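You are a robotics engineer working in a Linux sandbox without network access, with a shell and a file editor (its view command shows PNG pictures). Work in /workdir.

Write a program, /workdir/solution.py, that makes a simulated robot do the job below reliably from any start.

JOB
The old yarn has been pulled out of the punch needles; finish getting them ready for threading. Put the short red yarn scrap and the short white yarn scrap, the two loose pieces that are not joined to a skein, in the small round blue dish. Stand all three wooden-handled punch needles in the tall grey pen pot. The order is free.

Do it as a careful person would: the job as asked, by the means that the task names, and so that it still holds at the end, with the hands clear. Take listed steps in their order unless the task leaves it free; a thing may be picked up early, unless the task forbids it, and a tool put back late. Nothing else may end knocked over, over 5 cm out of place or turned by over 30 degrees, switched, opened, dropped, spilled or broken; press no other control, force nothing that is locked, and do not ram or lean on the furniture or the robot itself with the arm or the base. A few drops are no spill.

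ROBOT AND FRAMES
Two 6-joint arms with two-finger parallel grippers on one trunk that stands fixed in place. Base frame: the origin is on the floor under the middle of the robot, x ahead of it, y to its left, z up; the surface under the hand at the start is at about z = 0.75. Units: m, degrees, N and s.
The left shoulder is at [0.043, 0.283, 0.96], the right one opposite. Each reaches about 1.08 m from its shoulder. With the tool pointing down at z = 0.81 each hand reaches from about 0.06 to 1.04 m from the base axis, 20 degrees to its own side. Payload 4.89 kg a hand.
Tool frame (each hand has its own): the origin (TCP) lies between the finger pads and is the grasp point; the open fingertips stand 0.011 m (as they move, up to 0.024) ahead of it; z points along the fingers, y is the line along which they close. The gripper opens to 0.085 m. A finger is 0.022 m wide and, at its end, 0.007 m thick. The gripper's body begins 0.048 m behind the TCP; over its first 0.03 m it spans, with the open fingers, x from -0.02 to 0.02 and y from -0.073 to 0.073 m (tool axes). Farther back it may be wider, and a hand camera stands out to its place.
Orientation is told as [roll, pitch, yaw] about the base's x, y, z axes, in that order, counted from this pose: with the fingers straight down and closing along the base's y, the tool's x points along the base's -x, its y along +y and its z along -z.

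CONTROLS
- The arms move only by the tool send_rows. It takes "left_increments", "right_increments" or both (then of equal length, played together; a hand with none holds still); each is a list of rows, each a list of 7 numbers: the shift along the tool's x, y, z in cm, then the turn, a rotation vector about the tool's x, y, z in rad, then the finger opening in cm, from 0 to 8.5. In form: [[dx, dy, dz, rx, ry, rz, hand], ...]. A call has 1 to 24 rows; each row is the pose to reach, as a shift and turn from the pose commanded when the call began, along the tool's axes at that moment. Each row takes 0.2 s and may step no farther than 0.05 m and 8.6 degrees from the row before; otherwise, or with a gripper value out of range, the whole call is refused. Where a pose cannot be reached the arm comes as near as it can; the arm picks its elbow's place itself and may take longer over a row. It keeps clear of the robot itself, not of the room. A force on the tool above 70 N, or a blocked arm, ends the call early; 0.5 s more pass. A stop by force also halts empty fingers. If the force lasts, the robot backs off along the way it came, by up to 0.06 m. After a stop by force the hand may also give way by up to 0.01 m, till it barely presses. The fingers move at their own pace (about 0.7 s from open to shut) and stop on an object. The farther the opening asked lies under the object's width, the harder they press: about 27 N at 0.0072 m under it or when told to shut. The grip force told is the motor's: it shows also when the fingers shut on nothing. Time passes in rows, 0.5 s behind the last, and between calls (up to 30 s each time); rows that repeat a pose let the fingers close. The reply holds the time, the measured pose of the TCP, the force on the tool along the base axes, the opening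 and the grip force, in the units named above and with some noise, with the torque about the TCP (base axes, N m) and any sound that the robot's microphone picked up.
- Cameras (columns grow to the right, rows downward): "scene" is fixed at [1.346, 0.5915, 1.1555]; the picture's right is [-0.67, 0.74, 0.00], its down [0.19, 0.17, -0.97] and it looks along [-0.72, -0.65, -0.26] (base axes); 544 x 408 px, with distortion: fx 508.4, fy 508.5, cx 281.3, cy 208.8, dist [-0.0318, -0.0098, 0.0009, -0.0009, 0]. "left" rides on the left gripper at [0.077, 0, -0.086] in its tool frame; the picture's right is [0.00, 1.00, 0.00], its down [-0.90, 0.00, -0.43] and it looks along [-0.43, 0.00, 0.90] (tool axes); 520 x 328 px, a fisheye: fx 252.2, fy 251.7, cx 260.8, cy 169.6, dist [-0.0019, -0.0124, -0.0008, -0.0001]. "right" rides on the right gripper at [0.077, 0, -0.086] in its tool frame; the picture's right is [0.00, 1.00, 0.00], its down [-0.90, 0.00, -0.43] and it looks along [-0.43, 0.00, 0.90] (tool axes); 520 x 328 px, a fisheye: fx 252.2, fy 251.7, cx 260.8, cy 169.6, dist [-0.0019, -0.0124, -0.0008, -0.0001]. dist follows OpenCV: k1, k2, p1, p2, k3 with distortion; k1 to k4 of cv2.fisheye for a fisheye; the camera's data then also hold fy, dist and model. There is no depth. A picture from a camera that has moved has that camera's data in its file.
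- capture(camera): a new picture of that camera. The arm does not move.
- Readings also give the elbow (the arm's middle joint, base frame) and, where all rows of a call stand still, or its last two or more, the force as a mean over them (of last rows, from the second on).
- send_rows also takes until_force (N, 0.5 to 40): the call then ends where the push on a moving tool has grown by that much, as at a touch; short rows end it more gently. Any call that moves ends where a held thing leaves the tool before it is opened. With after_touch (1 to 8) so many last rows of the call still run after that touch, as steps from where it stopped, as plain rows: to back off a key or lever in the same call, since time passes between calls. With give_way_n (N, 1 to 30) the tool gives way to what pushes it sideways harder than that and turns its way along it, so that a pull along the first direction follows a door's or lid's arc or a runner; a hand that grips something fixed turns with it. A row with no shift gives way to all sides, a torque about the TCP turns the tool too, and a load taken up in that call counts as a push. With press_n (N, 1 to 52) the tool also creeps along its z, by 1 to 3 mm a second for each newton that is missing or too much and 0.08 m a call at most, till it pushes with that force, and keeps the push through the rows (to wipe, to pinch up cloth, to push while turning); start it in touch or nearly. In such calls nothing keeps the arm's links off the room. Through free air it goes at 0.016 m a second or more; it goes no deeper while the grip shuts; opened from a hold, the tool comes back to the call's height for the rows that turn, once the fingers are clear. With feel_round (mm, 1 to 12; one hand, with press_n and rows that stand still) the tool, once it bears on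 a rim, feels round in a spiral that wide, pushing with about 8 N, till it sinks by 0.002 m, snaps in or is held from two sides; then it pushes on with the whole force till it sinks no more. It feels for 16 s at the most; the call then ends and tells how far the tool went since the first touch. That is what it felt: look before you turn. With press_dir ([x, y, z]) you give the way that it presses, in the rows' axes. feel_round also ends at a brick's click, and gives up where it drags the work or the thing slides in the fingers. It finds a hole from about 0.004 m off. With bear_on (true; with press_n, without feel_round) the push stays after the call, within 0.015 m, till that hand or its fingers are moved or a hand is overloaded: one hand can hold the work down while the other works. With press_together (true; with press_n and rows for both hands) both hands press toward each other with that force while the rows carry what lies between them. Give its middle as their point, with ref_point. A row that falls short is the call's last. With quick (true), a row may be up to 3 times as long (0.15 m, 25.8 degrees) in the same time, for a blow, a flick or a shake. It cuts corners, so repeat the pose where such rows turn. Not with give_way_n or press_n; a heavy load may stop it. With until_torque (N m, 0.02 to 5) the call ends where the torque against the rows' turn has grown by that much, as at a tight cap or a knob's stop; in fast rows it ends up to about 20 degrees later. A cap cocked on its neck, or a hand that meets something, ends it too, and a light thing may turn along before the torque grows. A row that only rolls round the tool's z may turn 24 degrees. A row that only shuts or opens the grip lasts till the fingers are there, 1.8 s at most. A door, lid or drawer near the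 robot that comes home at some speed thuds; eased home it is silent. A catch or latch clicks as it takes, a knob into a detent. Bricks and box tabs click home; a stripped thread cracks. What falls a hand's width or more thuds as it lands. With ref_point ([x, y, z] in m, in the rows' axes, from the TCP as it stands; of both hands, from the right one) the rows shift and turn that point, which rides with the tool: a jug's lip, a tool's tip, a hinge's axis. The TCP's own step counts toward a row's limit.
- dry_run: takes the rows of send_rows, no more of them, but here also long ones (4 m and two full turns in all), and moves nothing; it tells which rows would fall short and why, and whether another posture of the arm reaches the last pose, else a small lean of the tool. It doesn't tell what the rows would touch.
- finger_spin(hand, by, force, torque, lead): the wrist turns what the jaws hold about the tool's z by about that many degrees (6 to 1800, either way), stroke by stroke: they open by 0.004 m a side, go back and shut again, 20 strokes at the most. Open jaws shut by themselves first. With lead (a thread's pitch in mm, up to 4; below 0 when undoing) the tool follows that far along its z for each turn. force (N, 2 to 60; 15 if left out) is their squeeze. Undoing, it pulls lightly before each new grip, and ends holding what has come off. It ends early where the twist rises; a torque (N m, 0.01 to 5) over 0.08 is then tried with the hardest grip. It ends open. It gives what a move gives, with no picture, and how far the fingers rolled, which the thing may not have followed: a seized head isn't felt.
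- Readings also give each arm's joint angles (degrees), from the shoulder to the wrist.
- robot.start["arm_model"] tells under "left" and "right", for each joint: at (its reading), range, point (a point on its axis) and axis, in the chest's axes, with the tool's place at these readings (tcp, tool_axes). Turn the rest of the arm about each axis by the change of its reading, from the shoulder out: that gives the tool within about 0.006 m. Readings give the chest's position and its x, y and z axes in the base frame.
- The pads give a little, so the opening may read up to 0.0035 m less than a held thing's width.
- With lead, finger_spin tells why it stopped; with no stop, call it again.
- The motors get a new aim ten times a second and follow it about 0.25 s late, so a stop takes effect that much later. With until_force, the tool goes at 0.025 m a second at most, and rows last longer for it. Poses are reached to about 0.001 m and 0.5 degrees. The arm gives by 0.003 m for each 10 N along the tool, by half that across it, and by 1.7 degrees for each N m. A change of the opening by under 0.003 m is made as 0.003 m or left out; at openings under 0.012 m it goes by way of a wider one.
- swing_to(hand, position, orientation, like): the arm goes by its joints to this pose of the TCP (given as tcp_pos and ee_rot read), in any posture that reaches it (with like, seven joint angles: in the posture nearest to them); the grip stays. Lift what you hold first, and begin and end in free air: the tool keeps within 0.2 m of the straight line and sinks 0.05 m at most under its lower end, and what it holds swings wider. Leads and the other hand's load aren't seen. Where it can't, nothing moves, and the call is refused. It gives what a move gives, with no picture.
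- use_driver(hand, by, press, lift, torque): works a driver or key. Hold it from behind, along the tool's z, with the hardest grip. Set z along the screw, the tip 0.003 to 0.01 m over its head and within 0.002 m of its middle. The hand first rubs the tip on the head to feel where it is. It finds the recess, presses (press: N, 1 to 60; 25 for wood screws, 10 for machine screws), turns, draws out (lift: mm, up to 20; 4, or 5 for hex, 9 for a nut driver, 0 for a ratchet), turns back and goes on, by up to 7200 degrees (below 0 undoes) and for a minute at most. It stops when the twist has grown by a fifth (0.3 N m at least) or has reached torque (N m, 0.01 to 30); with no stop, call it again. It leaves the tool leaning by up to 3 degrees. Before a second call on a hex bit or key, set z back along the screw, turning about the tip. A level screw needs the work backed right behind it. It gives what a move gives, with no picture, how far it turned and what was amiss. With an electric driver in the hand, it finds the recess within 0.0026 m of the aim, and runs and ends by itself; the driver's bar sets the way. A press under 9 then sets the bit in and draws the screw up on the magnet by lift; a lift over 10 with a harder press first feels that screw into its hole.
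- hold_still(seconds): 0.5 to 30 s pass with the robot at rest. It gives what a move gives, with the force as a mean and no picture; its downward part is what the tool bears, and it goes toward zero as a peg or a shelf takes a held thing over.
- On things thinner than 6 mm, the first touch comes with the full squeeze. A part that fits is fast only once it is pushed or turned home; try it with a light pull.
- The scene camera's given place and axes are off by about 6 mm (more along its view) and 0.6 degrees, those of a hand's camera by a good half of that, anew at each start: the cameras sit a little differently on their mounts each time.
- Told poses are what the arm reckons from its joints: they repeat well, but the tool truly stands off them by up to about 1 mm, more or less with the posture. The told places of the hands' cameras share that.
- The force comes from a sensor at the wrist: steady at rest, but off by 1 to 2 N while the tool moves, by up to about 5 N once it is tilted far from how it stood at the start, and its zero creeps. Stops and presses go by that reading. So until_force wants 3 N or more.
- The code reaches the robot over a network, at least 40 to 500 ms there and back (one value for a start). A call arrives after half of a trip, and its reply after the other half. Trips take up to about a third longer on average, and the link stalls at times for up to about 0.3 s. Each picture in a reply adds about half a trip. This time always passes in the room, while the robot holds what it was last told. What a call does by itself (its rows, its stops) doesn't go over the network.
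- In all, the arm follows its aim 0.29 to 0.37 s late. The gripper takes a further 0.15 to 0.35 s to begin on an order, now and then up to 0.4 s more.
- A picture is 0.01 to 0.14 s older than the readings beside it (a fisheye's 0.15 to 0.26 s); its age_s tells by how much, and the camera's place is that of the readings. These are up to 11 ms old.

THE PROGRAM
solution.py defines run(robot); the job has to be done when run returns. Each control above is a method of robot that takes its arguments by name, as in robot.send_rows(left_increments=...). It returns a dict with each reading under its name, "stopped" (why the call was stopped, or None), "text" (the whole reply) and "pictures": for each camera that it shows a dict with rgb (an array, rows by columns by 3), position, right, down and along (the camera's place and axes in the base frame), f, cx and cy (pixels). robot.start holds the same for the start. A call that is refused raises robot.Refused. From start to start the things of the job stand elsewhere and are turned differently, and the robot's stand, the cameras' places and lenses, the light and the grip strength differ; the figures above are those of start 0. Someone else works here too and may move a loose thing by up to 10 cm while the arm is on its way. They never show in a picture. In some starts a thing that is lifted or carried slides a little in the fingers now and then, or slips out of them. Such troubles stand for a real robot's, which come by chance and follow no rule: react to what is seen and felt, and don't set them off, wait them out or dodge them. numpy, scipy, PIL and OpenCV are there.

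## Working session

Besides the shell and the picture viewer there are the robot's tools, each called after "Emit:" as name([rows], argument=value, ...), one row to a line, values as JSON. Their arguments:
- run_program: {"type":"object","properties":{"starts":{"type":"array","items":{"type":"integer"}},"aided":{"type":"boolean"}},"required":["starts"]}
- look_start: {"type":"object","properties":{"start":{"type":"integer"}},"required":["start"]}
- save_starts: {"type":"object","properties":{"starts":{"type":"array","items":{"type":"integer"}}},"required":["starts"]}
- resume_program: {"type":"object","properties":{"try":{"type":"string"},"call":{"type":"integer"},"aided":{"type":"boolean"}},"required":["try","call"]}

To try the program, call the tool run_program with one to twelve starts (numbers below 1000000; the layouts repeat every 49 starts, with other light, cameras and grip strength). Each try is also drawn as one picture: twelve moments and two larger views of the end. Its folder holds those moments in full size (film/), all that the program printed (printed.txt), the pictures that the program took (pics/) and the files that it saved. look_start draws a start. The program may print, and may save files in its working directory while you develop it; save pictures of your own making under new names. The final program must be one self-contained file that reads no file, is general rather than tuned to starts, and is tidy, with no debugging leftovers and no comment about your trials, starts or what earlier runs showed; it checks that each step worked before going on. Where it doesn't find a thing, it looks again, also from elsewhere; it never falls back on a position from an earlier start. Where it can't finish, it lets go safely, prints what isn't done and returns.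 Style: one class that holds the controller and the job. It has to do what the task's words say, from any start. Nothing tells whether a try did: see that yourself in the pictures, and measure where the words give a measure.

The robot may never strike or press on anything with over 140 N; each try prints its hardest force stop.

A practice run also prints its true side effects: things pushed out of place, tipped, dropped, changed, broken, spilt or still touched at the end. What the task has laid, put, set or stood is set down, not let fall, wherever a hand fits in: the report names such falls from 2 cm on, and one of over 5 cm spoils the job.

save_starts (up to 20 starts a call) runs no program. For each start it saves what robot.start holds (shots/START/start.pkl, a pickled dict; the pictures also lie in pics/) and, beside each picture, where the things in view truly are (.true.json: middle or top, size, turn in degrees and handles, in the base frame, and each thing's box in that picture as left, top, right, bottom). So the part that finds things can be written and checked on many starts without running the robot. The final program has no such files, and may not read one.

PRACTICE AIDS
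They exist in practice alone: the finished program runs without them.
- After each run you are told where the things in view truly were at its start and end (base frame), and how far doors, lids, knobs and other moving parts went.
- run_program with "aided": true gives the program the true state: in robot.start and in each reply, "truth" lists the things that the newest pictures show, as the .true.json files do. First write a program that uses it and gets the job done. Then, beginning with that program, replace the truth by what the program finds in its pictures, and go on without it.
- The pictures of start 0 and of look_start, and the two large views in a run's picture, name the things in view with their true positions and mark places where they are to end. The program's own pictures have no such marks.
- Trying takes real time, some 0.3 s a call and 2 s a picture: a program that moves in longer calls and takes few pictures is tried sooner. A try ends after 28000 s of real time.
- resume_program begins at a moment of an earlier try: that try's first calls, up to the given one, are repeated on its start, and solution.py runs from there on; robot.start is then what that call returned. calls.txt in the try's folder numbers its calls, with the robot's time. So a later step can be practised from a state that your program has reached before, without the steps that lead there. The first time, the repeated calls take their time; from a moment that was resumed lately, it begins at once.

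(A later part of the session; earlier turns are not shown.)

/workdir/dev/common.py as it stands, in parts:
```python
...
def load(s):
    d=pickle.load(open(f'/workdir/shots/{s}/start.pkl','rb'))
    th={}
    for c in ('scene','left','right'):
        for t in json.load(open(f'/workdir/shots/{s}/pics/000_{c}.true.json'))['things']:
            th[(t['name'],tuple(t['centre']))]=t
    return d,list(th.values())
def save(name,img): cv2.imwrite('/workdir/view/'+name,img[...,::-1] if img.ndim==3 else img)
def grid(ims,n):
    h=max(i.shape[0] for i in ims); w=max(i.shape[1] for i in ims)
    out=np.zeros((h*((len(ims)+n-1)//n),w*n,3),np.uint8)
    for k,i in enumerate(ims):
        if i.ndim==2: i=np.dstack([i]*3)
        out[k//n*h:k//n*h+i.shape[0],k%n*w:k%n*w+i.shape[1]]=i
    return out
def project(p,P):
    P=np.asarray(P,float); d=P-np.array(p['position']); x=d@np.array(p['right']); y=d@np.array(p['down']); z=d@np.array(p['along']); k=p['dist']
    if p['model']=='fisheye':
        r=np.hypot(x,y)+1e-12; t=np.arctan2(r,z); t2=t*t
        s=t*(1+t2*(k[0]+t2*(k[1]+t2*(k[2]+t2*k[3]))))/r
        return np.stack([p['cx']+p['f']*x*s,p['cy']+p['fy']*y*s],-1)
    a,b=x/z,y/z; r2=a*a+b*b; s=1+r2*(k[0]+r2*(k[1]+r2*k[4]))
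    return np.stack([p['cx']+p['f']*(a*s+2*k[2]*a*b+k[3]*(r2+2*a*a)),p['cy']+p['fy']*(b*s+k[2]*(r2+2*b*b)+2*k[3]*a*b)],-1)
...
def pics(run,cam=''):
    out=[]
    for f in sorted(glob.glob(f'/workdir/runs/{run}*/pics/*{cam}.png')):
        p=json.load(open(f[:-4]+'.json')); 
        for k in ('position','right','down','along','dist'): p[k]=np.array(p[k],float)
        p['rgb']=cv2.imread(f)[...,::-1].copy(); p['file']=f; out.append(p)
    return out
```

View /workdir/view/a.png

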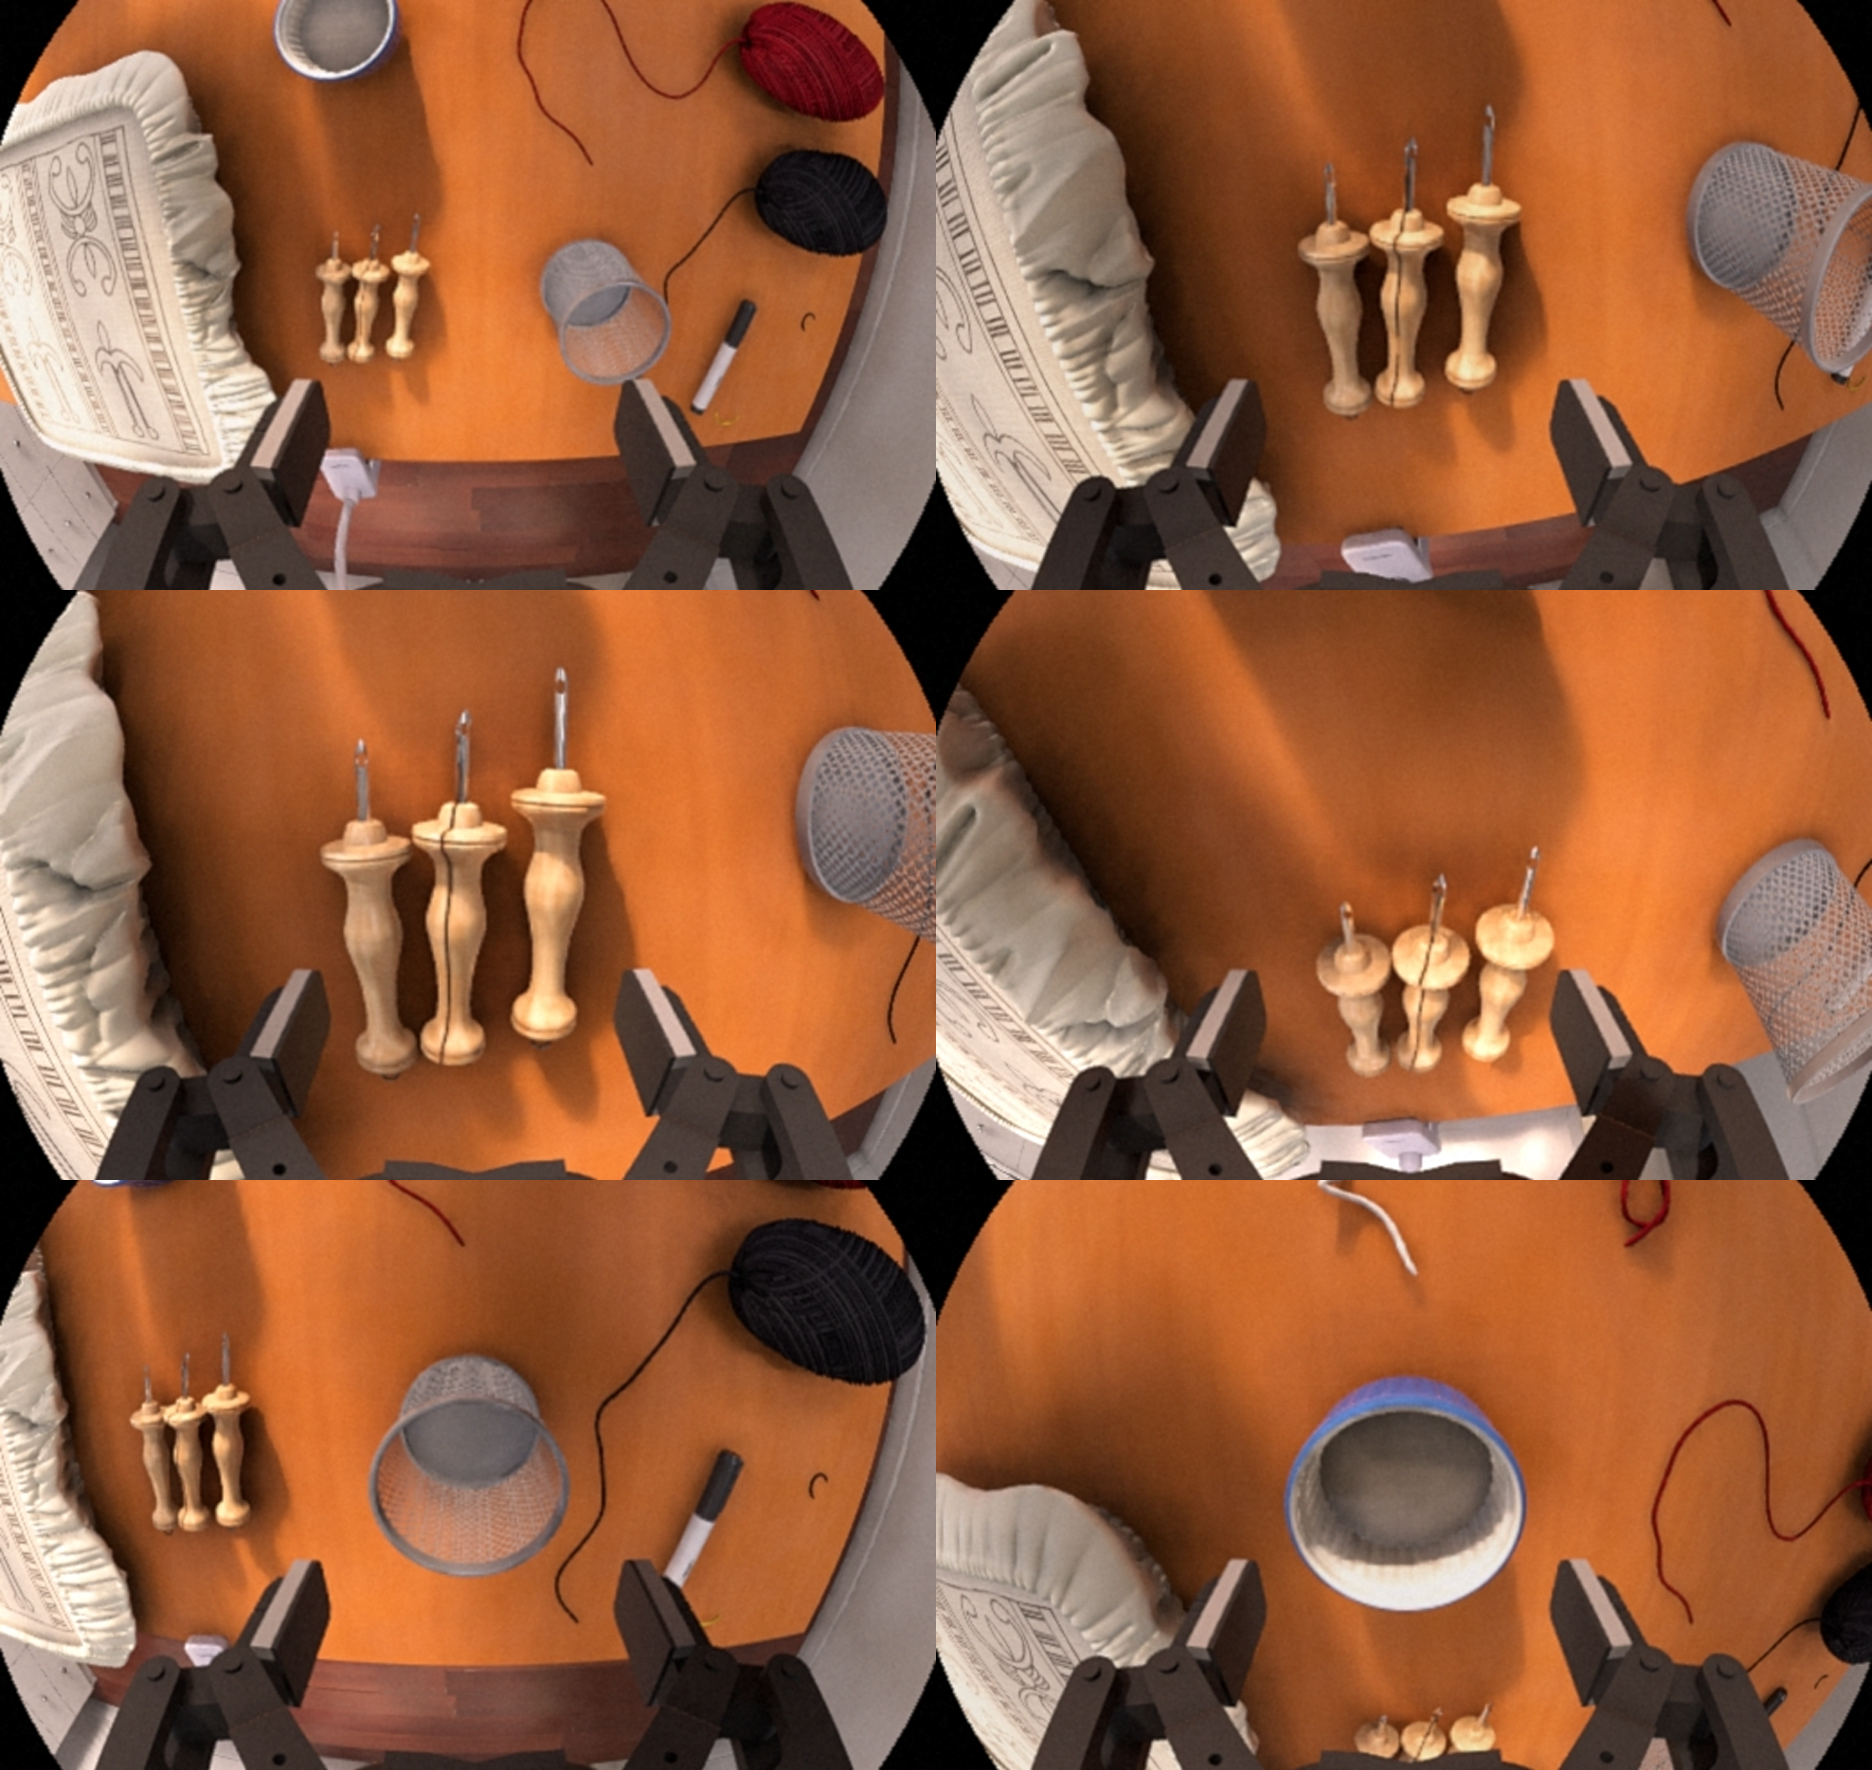

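```bash
cd /workdir/dev; python3 -c "
from common import *
P=pics('003','left'); S=pics('003','scene')
ims=[p['rgb'] for p in P[7:]][:2]+[p['rgb'] for p in P[10:]]
a=grid(ims,3)
ims=[]
for p,c in zip(S[1:],[(.4,.06,.8),(.4,.06,.92),(.57,-.04,.9),(.57,-.04,.83),(.57,-.04,.81),(.57,-.04,.8),(.57,-.04,.8)]):
    u=project(p,c).astype(int); ims.append(cv2.resize(p['rgb'][u[1]-55:u[1]+55,u[0]-65:u[0]+65],None,fx=3,fy=3,interpolation=cv2.INTER_CUBIC))
save('a.png',np.vstack([a,grid(ims,4)]))
"
```

```text
(no output)
```

View /workdir/view/a.png

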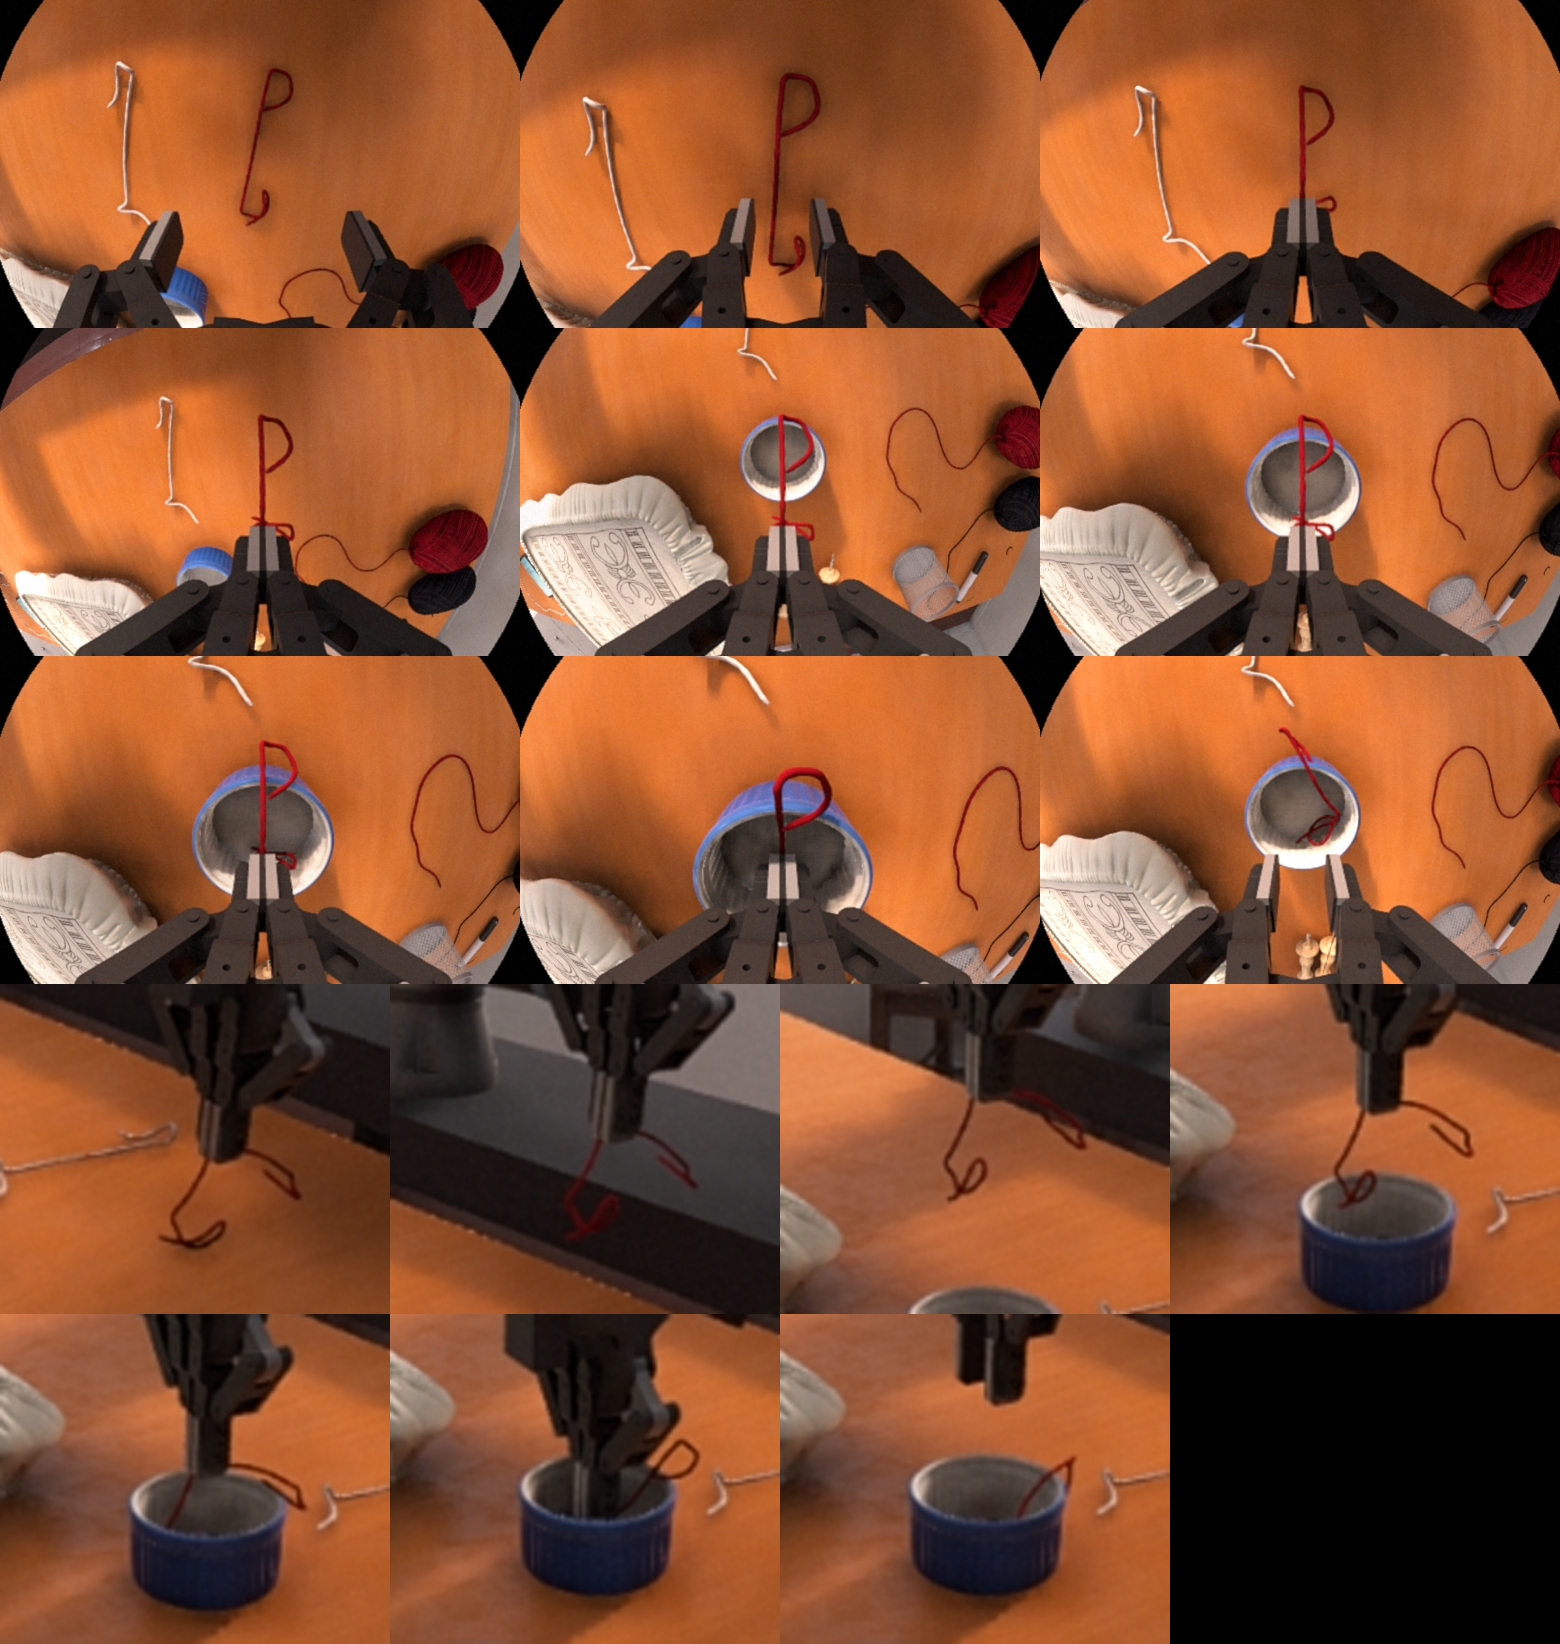

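```bash
cd /workdir/dev; cat >> common.py <<'E'
def warp(p,P):
    uv=project(p,P).astype(np.float32); return cv2.remap(p['rgb'],uv[...,0],uv[...,1],cv2.INTER_CUBIC)
E
cat > t1.py <<'E'
from common import *
P=pics('003','left'); S=pics('003','scene')
prof=[(0,.002),(0.002,.002),(0.002,.010),(0.006,.013),(0.011,.013),(0.017,.008),(0.03,.0075),(0.05,.009),(0.062,.0105),(0.075,.0078),(0.085,.008),(0.091,.011),(0.094,.015),(0.098,.015),(0.101,.007),(0.108,.005),(0.108,.002)]
ims=[]
for p,Z in ((P[3],5),(S[0],9)):
    im=cv2.resize(p['rgb'],None,fx=Z,fy=Z,interpolation=cv2.INTER_CUBIC)
    for c,y,L in (([0.801,-0.067,0.764],171,.132),([0.792,-0.001,0.764],170,.139)):
        a=np.array([np.cos(np.radians(y)),np.sin(np.radians(y)),0.02]); b=np.cross(a,np.array(c)-p['position']); b/=np.linalg.norm(b)
        pr=prof+[(L,.002)]
        for sg in (-1,1):
            U=project(p,[c+a*(s-L/2)+b*r*sg for s,r in pr]); cv2.polylines(im,[((U+.5)*Z).astype(np.int32)],False,(0,255,0),1)
    u=(project(p,[0.79,-0.036,0.764])*Z).astype(int)
    ims.append(im[max(0,u[1]-620):u[1]+560,u[0]-450:u[0]+450] if Z==5 else im[u[1]-350:u[1]+350,u[0]-560:u[0]+450])
a=np.zeros((1180,1910,3),np.uint8); a[:ims[0].shape[0],:900]=ims[0]; a[:ims[1].shape[0],900:]=ims[1]
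d,_=load(7); a[700:1180,900:1860]=cv2.resize(d['pictures']['scene']['rgb'][296:344,178:274],None,fx=10,fy=10,interpolation=cv2.INTER_CUBIC)
save('a.png',cv2.resize(a,None,fx=.75,fy=.75,interpolation=cv2.INTER_AREA))
E
python3 t1.py
```

```text
(no output)
```

View /workdir/view/a.png

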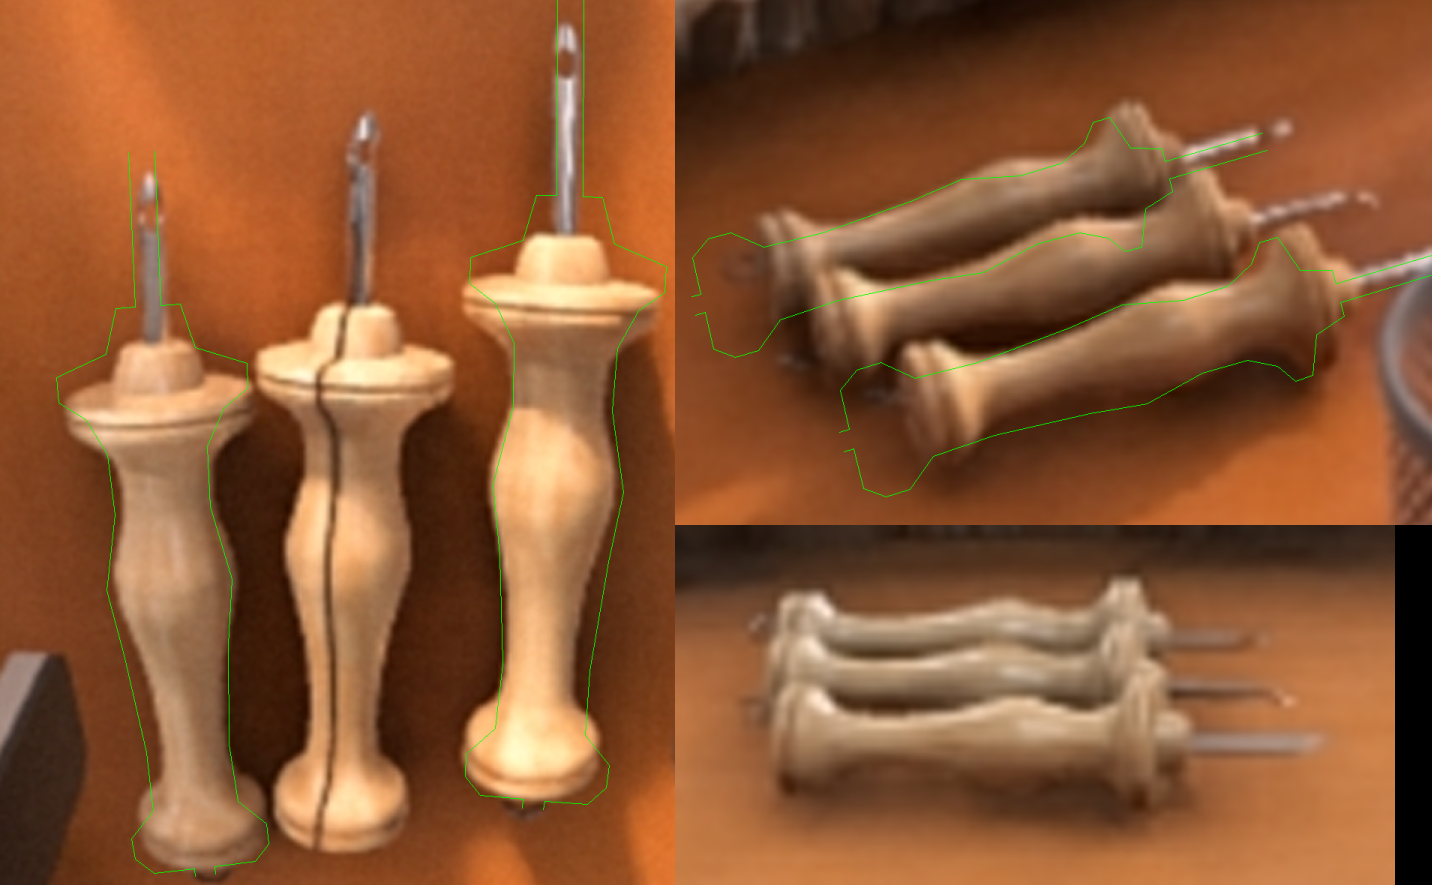

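```bash
cd /workdir; cat > dev/base.py <<'E'
import numpy as np, cv2, time
from scipy.spatial.transform import Rotation as Rot
np.set_printoptions(precision=4,suppress=True)
DOWN = np.diag([-1.0, 1.0, -1.0]); UP=np.array([0,0,1.0])
def unit(v):
    v=np.asarray(v,float); return v/np.linalg.norm(v)
def level(h): return np.array([np.cos(np.radians(h)),np.sin(np.radians(h)),0])
def aim(heading=0.0, lean=0.0, roll=0.0):
    return Rot.from_euler('ZY',[heading,-lean],degrees=True).as_matrix()@DOWN@Rot.from_euler('z',roll,degrees=True).as_matrix()
def wrist(h,p,R):
    sg=1 if h=='left' else -1; B=np.array([0.06,0.42*sg,0.96]); W3=p-0.242*R[:,2]; d=W3-B
    psi=np.arctan2(d[1],d[0])+sg*np.arcsin(0.134/np.hypot(d[0],d[1])); v=np.array([-np.sin(psi),np.cos(psi),0])
    a=unit(np.cross(R[:,2],v)); W2=W3-0.1*a; W1=W2+sg*0.134*v
    j6=np.degrees(np.arctan2(a@R[:,1],-a@R[:,0]))
    return np.linalg.norm(W1-B),j6,W1
class Base:
    def __init__(s, robot):
        s.robot=robot; s.r=robot.start; s.pose={}; s.grip={}; s.last=robot.start; s.quiet=True
        for h in ('left','right'):
            s.pose[h]=s.measured(h); s.grip[h]=min(0.085,s.r[h+'_gripper_width'])
    def measured(s,h):
        return np.array(s.r[h+'_tcp_pos'],float), Rot.from_euler('xyz',s.r[h+'_ee_rot'],degrees=True).as_matrix()@DOWN
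    def go(s,h,way,step=0.04,turn=8.0,hold=0,say=None,**kw):
        p,R=s.pose[h]; g=s.grip[h]; rows=[]
        for w in way:
            q=p if w[0] is None else np.array(w[0],float); Q=R if w[1] is None else w[1]
            if len(w)>2: g=w[2]
            rv=Rot.from_matrix(R.T@Q).as_rotvec()
            n=max(1,int(np.ceil(max(np.linalg.norm(q-p)/step,np.degrees(np.linalg.norm(rv))/turn))))
            rows+=[(p+(q-p)*k/n,R@Rot.from_rotvec(rv*k/n).as_matrix(),g) for k in range(1,n+1)]
            p,R=q,Q
        rows+=[rows[-1]]*hold
        for i in range(0,len(rows),24):
            p,R=s.pose[h]; part=rows[i:i+24]
            inc=[[*map(float,R.T@(q-p)*100),*map(float,Rot.from_matrix(R.T@Q).as_rotvec()),float(g*100)] for q,Q,g in part]
            s.r=s.robot.send_rows(**{h+'_increments':inc},**kw)
            s.grip[h]=part[-1][2]
            m=s.measured(h); e=m[0]-part[-1][0]; er=np.degrees(Rot.from_matrix(m[1].T@part[-1][1]).magnitude())
            bad=s.r['stopped'] or np.linalg.norm(e)>0.005
            if say or bad: print(say,h,'t',s.r['t'],'pos',m[0],'err',(e*1000).round(1),round(er,2),'F',s.r[h+'_ft_force'],'w',s.r[h+'_gripper_width'],s.r[h+'_finger_force'],'j6',s.r[h+'_joint angles'][-1],np.round(wrist(h,*m)[:2],3),(s.r['stopped'] or '')[:110],[(k,s.r[k]) for k in s.r if k not in s.robot.start])
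            s.pose[h]=m if (bad or np.linalg.norm(e)>0.0018 or er>0.35) else part[-1][:2]
            if bad: return False
        return True
    def look(s,c):
        r=s.robot.capture(camera=c); s.last=r
        return r['pictures'][c]
    def things(s,name,r=None):
        return [t for t in (r or s.last)['truth'] if t['name']==name]
E
cat dev/base.py > solution.py; cat >> solution.py <<'E'
def run(robot):
    s=Base(robot); L='left'
    N=sorted(s.things('punch needle'),key=lambda t:-t['centre'][1]); pot=np.array(s.things('pen pot')[0]['centre']); pot[2]=0
    s.go('right',[([0.55,-0.42,1.12],None)])
    t=42
    for k,n in enumerate(N):
        h=n['yaw']-180; a=level(h); c=np.array(n['centre']); butt=c+a*n['size'][0]/2
        G=butt-a*0.128; G[2]=0.765
        R=aim(h,t,180); ahead=0.0165; p=G-R[:,2]*ahead
        j6=wrist(L,p,R)[1]; sg=np.sign(j6); print('j6',j6)
        pre=p+[-0.02,0,0.05]
        s.go(L,[([0.68,0.0,0.98],aim(h,10,sg*90),0.025),(p+[-0.02,0,0.14],aim(h,t,sg*180)),(pre,R)],hold=2); s.look(L)
        s.go(L,[(p-a*0.01+[0,0,0.004],R),(p,R)],step=0.005,until_force=5,say='down')
        s.go(L,[(None,None,0)],hold=2,say='shut'); s.look(L)
        s.go(L,[(p+[0,0,0.04],R)],step=0.01,say='lift')
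        H=-10
        def at(b,slant,side=0):
            Q=Rot.from_rotvec(level(H)*np.radians(side)).as_matrix()@aim(H,90-t+slant,0)
            ax=Q@(R.T@a)
            return (np.array(b)-ax*0.128-Q[:,2]*ahead,Q)
        u,v=level(H),level(H+90)
        off=[0,0.019,-0.019][k]
        s.go(L,[([0.70,0.0,0.93],aim(h,20,sg*180)),([0.68,0.02,0.96],aim(h,20,sg*90)),([0.68,0.05,0.98],aim(H,30,0)),at(pot+v*off+UP*0.89,25)],hold=2); s.look(L)
        way=[at(pot+v*off+UP*0.85,25),at(pot+v*off+u*0.005+UP*0.82,15),at(pot+v*off+u*(0.019 if k==0 else 0.004)+UP*0.75,22 if k==0 else 5)]
        s.go(L,way,step=0.004,turn=2,until_force=4,say='in'); s.look(L); s.look('scene')
        s.go(L,[(None,None,0.03)],hold=3,say='open')
        q,Q=s.pose[L]
        s.go(L,[(q-Q[:,2]*0.06,Q)],step=0.015)
        s.go(L,[(pot+UP*0.94+u*0.05,aim(H,0,0),0.085)],hold=2); s.look(L)
        print([(t['centre'],t['foot_top_z']) for t in s.things('punch needle')],s.things('pen pot')[0]['centre'])
    s.look('scene')
E
```

```text
(no output)
```

Emit:
run_program(starts=[2], aided=true)

```text
start 2: the program ran to its end; ended at 118 s after 56 calls; force stops 0; side effects: none; picture: runs/004_start2/film.png
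truly, at the start (base frame, m): white yarn scrap middle [0.392, -0.051, 0.753]; dish for yarn ends middle [0.573, -0.042, 0.773], turned 46.0 degrees; red yarn scrap middle [0.402, 0.066, 0.753]; punch needle middle [0.801, -0.067, 0.764], turned 171.0 degrees; pen pot middle [0.789, 0.153, 0.799], turned -34.0 degrees; punch needle middle [0.799, -0.036, 0.764], turned 168.0 degrees; punch needle middle [0.792, -0.001, 0.764], turned 170.0 degrees; red yarn middle [0.595, 0.161, 0.753]; yarn skein middle [0.564, 0.35, 0.79], turned 90.0 degrees
truly, at the end (base frame, m): white yarn scrap middle [0.392, -0.051, 0.753]; dish for yarn ends middle [0.573, -0.042, 0.773], turned 46.0 degrees; red yarn scrap middle [0.402, 0.066, 0.753]; punch needle middle [0.781, 0.135, 0.819], turned 170.0 degrees; pen pot middle [0.789, 0.153, 0.799], turned -34.0 degrees; punch needle middle [0.789, 0.173, 0.82], turned 169.0 degrees; punch needle middle [0.781, 0.155, 0.812], turned 175.0 degrees; phone holder's jaw middle [0.969, 0.201, 1.034], slid to -0.0 (shut 0.0, open 0.02); black yarn middle [0.812, 0.246, 0.754]; marker pen middle [0.87, 0.315, 0.759], turned 168.0 degrees; yellow yarn snippet middle [0.961, 0.351, 0.751]; red yarn middle [0.595, 0.161, 0.753]; yarn skein middle [0.689, 0.38, 0.79], turned 90.0 degrees; black yarn snippet middle [0.83, 0.429, 0.751]; yarn skein middle [0.565, 0.35, 0.79], turned 90.0 degrees; embroidery frame middle [0.795, -0.38, 0.787], turned 90.0 degrees
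truly, parts that move: phone holder's jaw slides from 0 (shut) to 20 (open) mm: -0 at the start, -0 to -0 on the way, -0 at the end
, 6.1] w 0.004 34.3 j6 -1.0 [0.486 1.011]  [("left joints allow a turn about the tool's z of", [170.0, -170.0]), ('stops so far', 1)]
open left t 75.0 pos [0.7723 0.1756 0.8896] err [-0.1  0.   0.1] 0.1 F [0.8, 2.4, 2.1] w 0.0301 0.1 j6 -1.0 [0.486 1.012]  [('left_mean force', [0.72, 2.36, 1.99]), ('right_mean force', [0.11, -0.77, 1.25]), ("left joints allow a turn about the tool's z of", [170.0, -170.0]), ('stops so far', 1)]
[([0.801, -0.067, 0.764], [0.743, 0.785]), ([0.788, 0.172, 0.82], [0.75, 0.889]), ([0.781, 0.153, 0.813], [0.747, 0.878])] [0.789, 0.153, 0.799]
j6 163.97924119711897
down left t 89.9 pos [ 0.7293 -0.0553  0.7773] err [0.4 0.3 0. ] 0.28 F [0.5, 1.2, 1.3] w 0.0248 0.1 j6 -163.9 [  0.594 163.846]  [("left joints allow a turn about the tool's z of", [10.0, -340.0]), ('stops so far', 1)]
shut left t 91.8 pos [ 0.7292 -0.0553  0.7772] err [ 0.3  0.3 -0.1] 0.28 F [0.4, 1.1, 1.2] w 0.004 33.9 j6 -163.9 [  0.594 163.843]  [('left_mean force', [0.35, 1.32, 1.36]), ('right_mean force', [0.63, -0.01, 1.54]), ("left joints allow a turn about the tool's z of", [10.0, -340.0]), ('stops so far', 1)]
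lift left t 93.6 pos [ 0.729  -0.055   0.8172] err [ 0.1  0.6 -0.1] 0.29 F [0.9, 2.3, 0.8] w 0.004 33.9 j6 -163.9 [  0.591 163.837]  [("left joints allow a turn about the tool's z of", [10.0, -340.0]), ('stops so far', 1)]
in left t 107.9 pos [0.7484 0.141  0.9363] err [-0.3  0.2  0.2] 0.07 F [1.2, 1.2, 3.1] w 0.004 34.0 j6 1.2 [ 0.472 -1.194]  [("left joints allow a turn about the tool's z of", [170.0, -170.0]), ('stops so far', 1)]
in left t 111.4 pos [0.765  0.1383 0.8908] err [-0.7  0.5  3.4] 0.31 F [1.2, 1.5, 3.3] w 0.004 34.3 j6 1.3 [ 0.495 -1.358] stopped in row 13 (left hand): the force on the tool changed by as much as was asked; the commanded pose now l [("left joints allow a turn about the tool's z of", [170.0, -170.0]), ('stops so far', 1), ('stopped in row 13 (left hand)', "the force on the tool changed by as much as was asked; the commanded pose now lies on the row's line, as far along as the tool got")]
open left t 113.8 pos [0.765  0.1384 0.8908] err [0.  0.1 0. ] 0.1 F [1.0, 1.7, 2.3] w 0.0301 0.1 j6 1.3 [ 0.495 -1.354]  [('left_mean force', [1.18, 1.59, 2.57]), ('right_mean force', [-0.06, -0.36, 0.99]), ("left joints allow a turn about the tool's z of", [170.0, -170.0]), ('stops so far', 1)]
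[([0.781, 0.135, 0.819], [0.752, 0.887]), ([0.789, 0.173, 0.82], [0.75, 0.889]), ([0.781, 0.155, 0.812], [0.747, 0.878])] [0.789, 0.153, 0.799]
```

```bash
cd /workdir/dev; grep -E "^(in|shut|j6|\[)" ../runs/004*/printed.txt | cut -c1-150; python3 -c "
from common import *
P=pics('004','left'); S=pics('004','scene')
ims=[p['rgb'] for p in P[1:6]+P[8:11]+P[13:]]
p=S[-1]; u=project(p,(.79,.15,.85)).astype(int); ims.append(cv2.resize(p['rgb'][408-164:,u[0]-130:u[0]+130],None,fx=2,fy=2))
save('a.png',grid(ims,3))
"
```

```text
j6 168.87271939985715
shut left t 14.6 pos [0.7235 0.0108 0.7773] err [-0.2  0.1 -0.1] 0.34 F [0.9, 1.2, 1.7] w 0.004 34.2 j6 -169.2 [  0.546 169.207]  [('left_mean force',
in left t 30.3 pos [0.7467 0.1599 0.9357] err [ 0.2 -0.6 -0.1] 0.24 F [1.0, 1.4, 2.1] w 0.004 34.6 j6 0.0 [ 0.461 -0.019]  [("left joints allow a turn
in left t 33.9 pos [0.7454 0.1606 0.8861] err [ 0.2 -0.1 11.8] 0.81 F [0.9, 1.7, 2.5] w 0.004 34.5 j6 0.0 [0.466 0.037] stopped in row 16 (left hand):
[([0.801, -0.067, 0.764], [0.743, 0.785]), ([0.799, -0.036, 0.764], [0.743, 0.785]), ([0.781, 0.154, 0.813], [0.748, 0.878])] [0.789, 0.153, 0.799]
j6 168.93722877546344
shut left t 53.1 pos [ 0.7298 -0.0217  0.7776] err [ 0.3 -0.5  0.3] 0.32 F [1.1, 1.6, 2.3] w 0.004 34.0 j6 -168.8 [  0.57  168.812]  [('left_mean forc
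in left t 69.0 pos [0.7555 0.1783 0.9366] err [0.2 0.1 0.5] 0.18 F [0.8, 1.0, 3.0] w 0.004 33.8 j6 -1.0 [0.463 1.003]  [("left joints allow a turn abo
in left t 72.3 pos [0.7724 0.1756 0.8895] err [0.1 0.4 2.1] 0.21 F [-0.1, 2.4, 6.1] w 0.004 34.3 j6 -1.0 [0.486 1.011]  [("left joints allow a turn ab
[([0.801, -0.067, 0.764], [0.743, 0.785]), ([0.788, 0.172, 0.82], [0.75, 0.889]), ([0.781, 0.153, 0.813], [0.747, 0.878])] [0.789, 0.153, 0.799]
j6 163.97924119711897
shut left t 91.8 pos [ 0.7292 -0.0553  0.7772] err [ 0.3  0.3 -0.1] 0.28 F [0.4, 1.1, 1.2] w 0.004 33.9 j6 -163.9 [  0.594 163.843]  [('left_mean forc
in left t 107.9 pos [0.7484 0.141  0.9363] err [-0.3  0.2  0.2] 0.07 F [1.2, 1.2, 3.1] w 0.004 34.0 j6 1.2 [ 0.472 -1.194]  [("left joints allow a tur
in left t 111.4 pos [0.765  0.1383 0.8908] err [-0.7  0.5  3.4] 0.31 F [1.2, 1.5, 3.3] w 0.004 34.3 j6 1.3 [ 0.495 -1.358] stopped in row 13 (left han
[([0.781, 0.135, 0.819], [0.752, 0.887]), ([0.789, 0.173, 0.82], [0.75, 0.889]), ([0.781, 0.155, 0.812], [0.747, 0.878])] [0.789, 0.153, 0.799]
```

View /workdir/view/a.png

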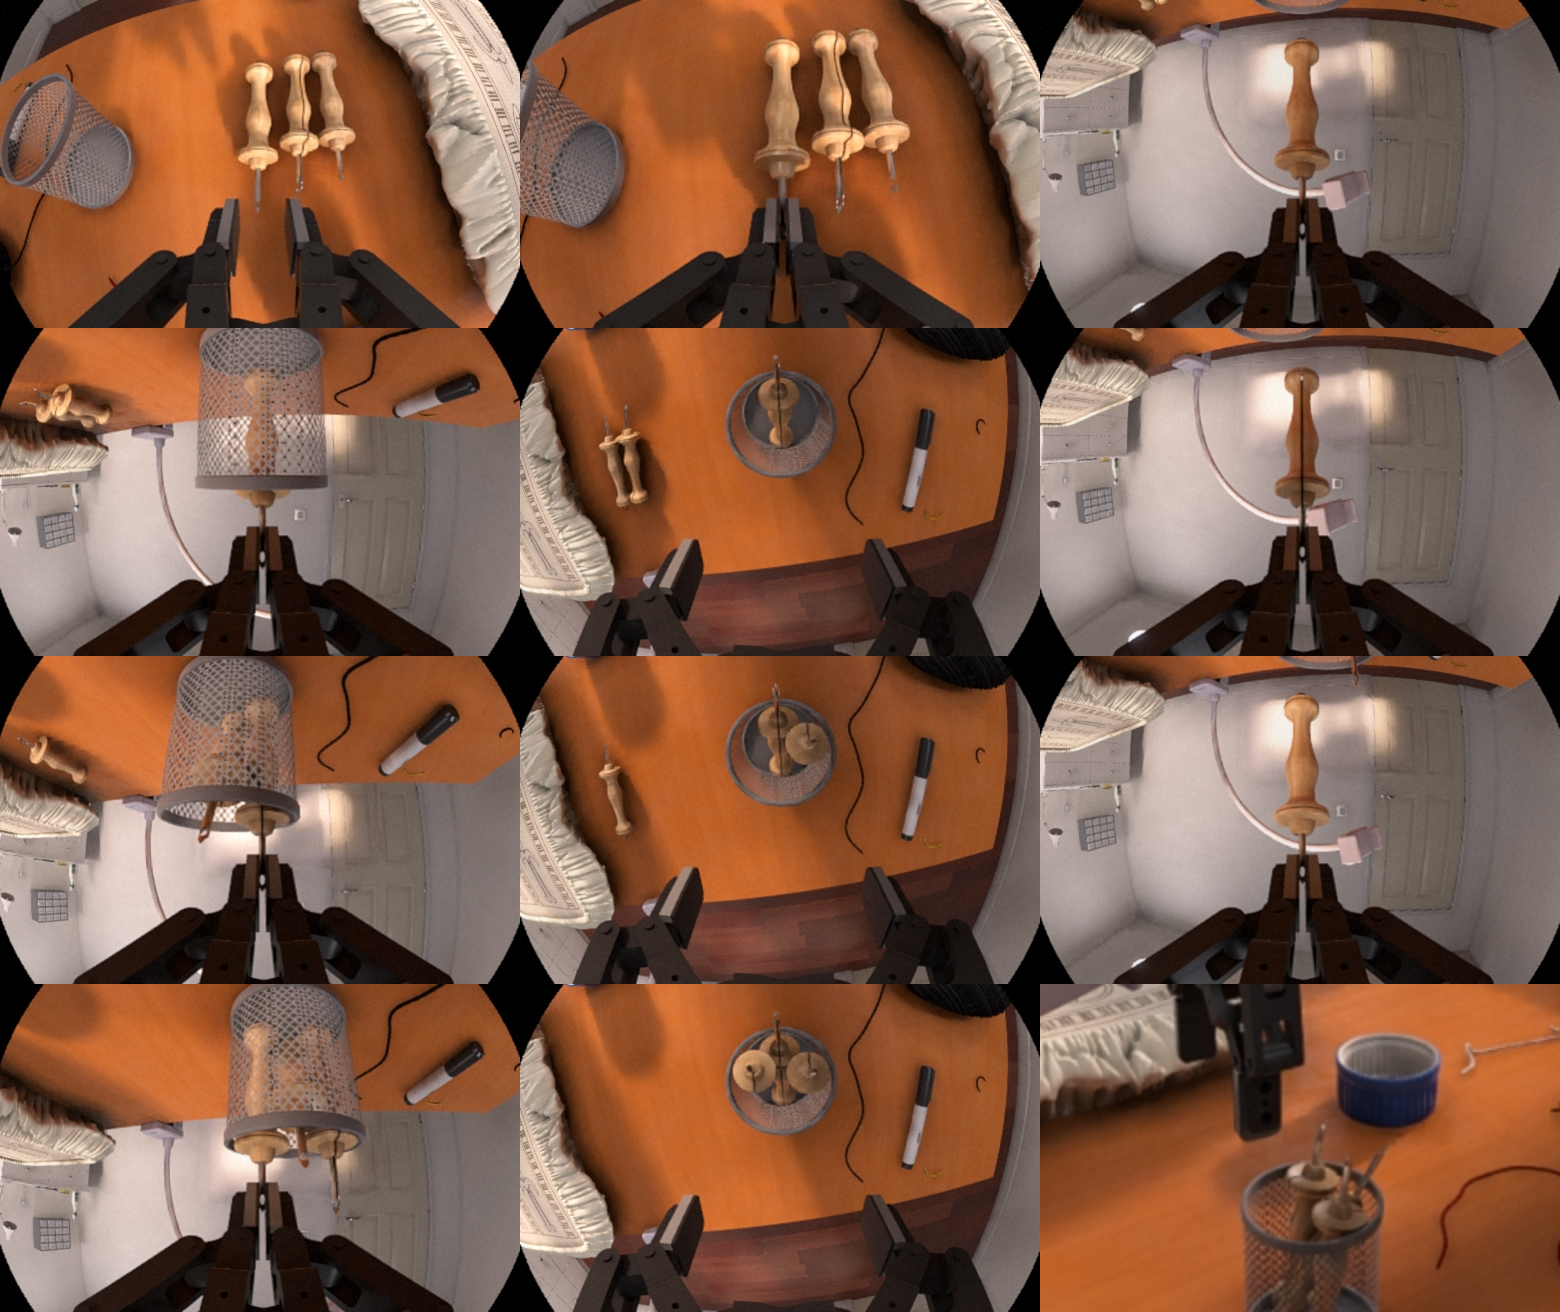

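```bash
cd /workdir; sed -i 's/,\[(k,s.r\[k\]) for k in s.r if k not in s.robot.start\])/,[(k,s.r[k]) for k in s.r if "sound" in k or "hear" in k])/' dev/base.py; cat dev/base.py > solution.py; cat >> solution.py <<'E'
def run(robot):
    s=Base(robot); L='left'
    dish=np.array(s.things('dish for yarn ends')[0]['centre']); dish[2]=0
    o=np.array(s.things('red yarn scrap')[0]['centre'])-[0.502,0.116,0.753]
    far=dish[0]>0.6
    s.go('right',[(dish+[0.0,-0.22,0.93],aim(90,45,0))])
    jobs=[('red yarn scrap',[0.443,0.128],-10),('white yarn scrap',[0.43,0.008],-12)]
    if far: jobs=[('red yarn scrap',[0.558,0.108],170),('white yarn scrap',[0.575,0.0],222)]
    for name,g,h in jobs:
        G=np.r_[g,0]+o; y=h-180
        if not far: y=h+180-360
        print(wrist(L,G+UP*.8,aim(y)))
        y0=0 if name[0]=='r' else ye
        s.go(L,[(G+UP*0.95,aim(y0+(y-y0)*.5),0.035),(G+UP*0.9,aim(y)),(G+UP*0.785,aim(y))],hold=1,say='over'); s.look(L)
        s.go(L,[(G+UP*0.768,None)],step=0.002,until_force=3.5,say='touch')
        p=s.pose[L][0]
        s.go(L,[(p+[0,0,0.0012],None),(None,None,0.0)],hold=1)
        x=level(h)
        s.go(L,[(p+x*0.03+UP*0.06,None),(p+x*0.06+UP*0.2,None),(dish-x*0.03+UP*0.99,None)],step=0.02,hold=2); s.look(L); s.look('right'); print(s.pose[L][0],s.things(name))
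        s.go(L,[(dish-x*0.03+UP*0.90,None)],step=0.012); s.look('right')
        for z,d,r in ((0.86,45,0.025),(0.825,100,0.02),(0.795,170,0.012)):
            s.go(L,[(dish-level(h+d)*r+UP*z,aim(y+d))],step=0.012); s.look('right')
        ye=y+d
        s.go(L,[(None,None,0.018)],hold=2)
        s.go(L,[(s.pose[L][0]+UP*0.06,None),(dish+UP*0.88-level(h+d)*0.04,None,0.06)],step=0.015,hold=1); s.look(L); print(dish,s.things(name))
E
```

```text
(no output)
```

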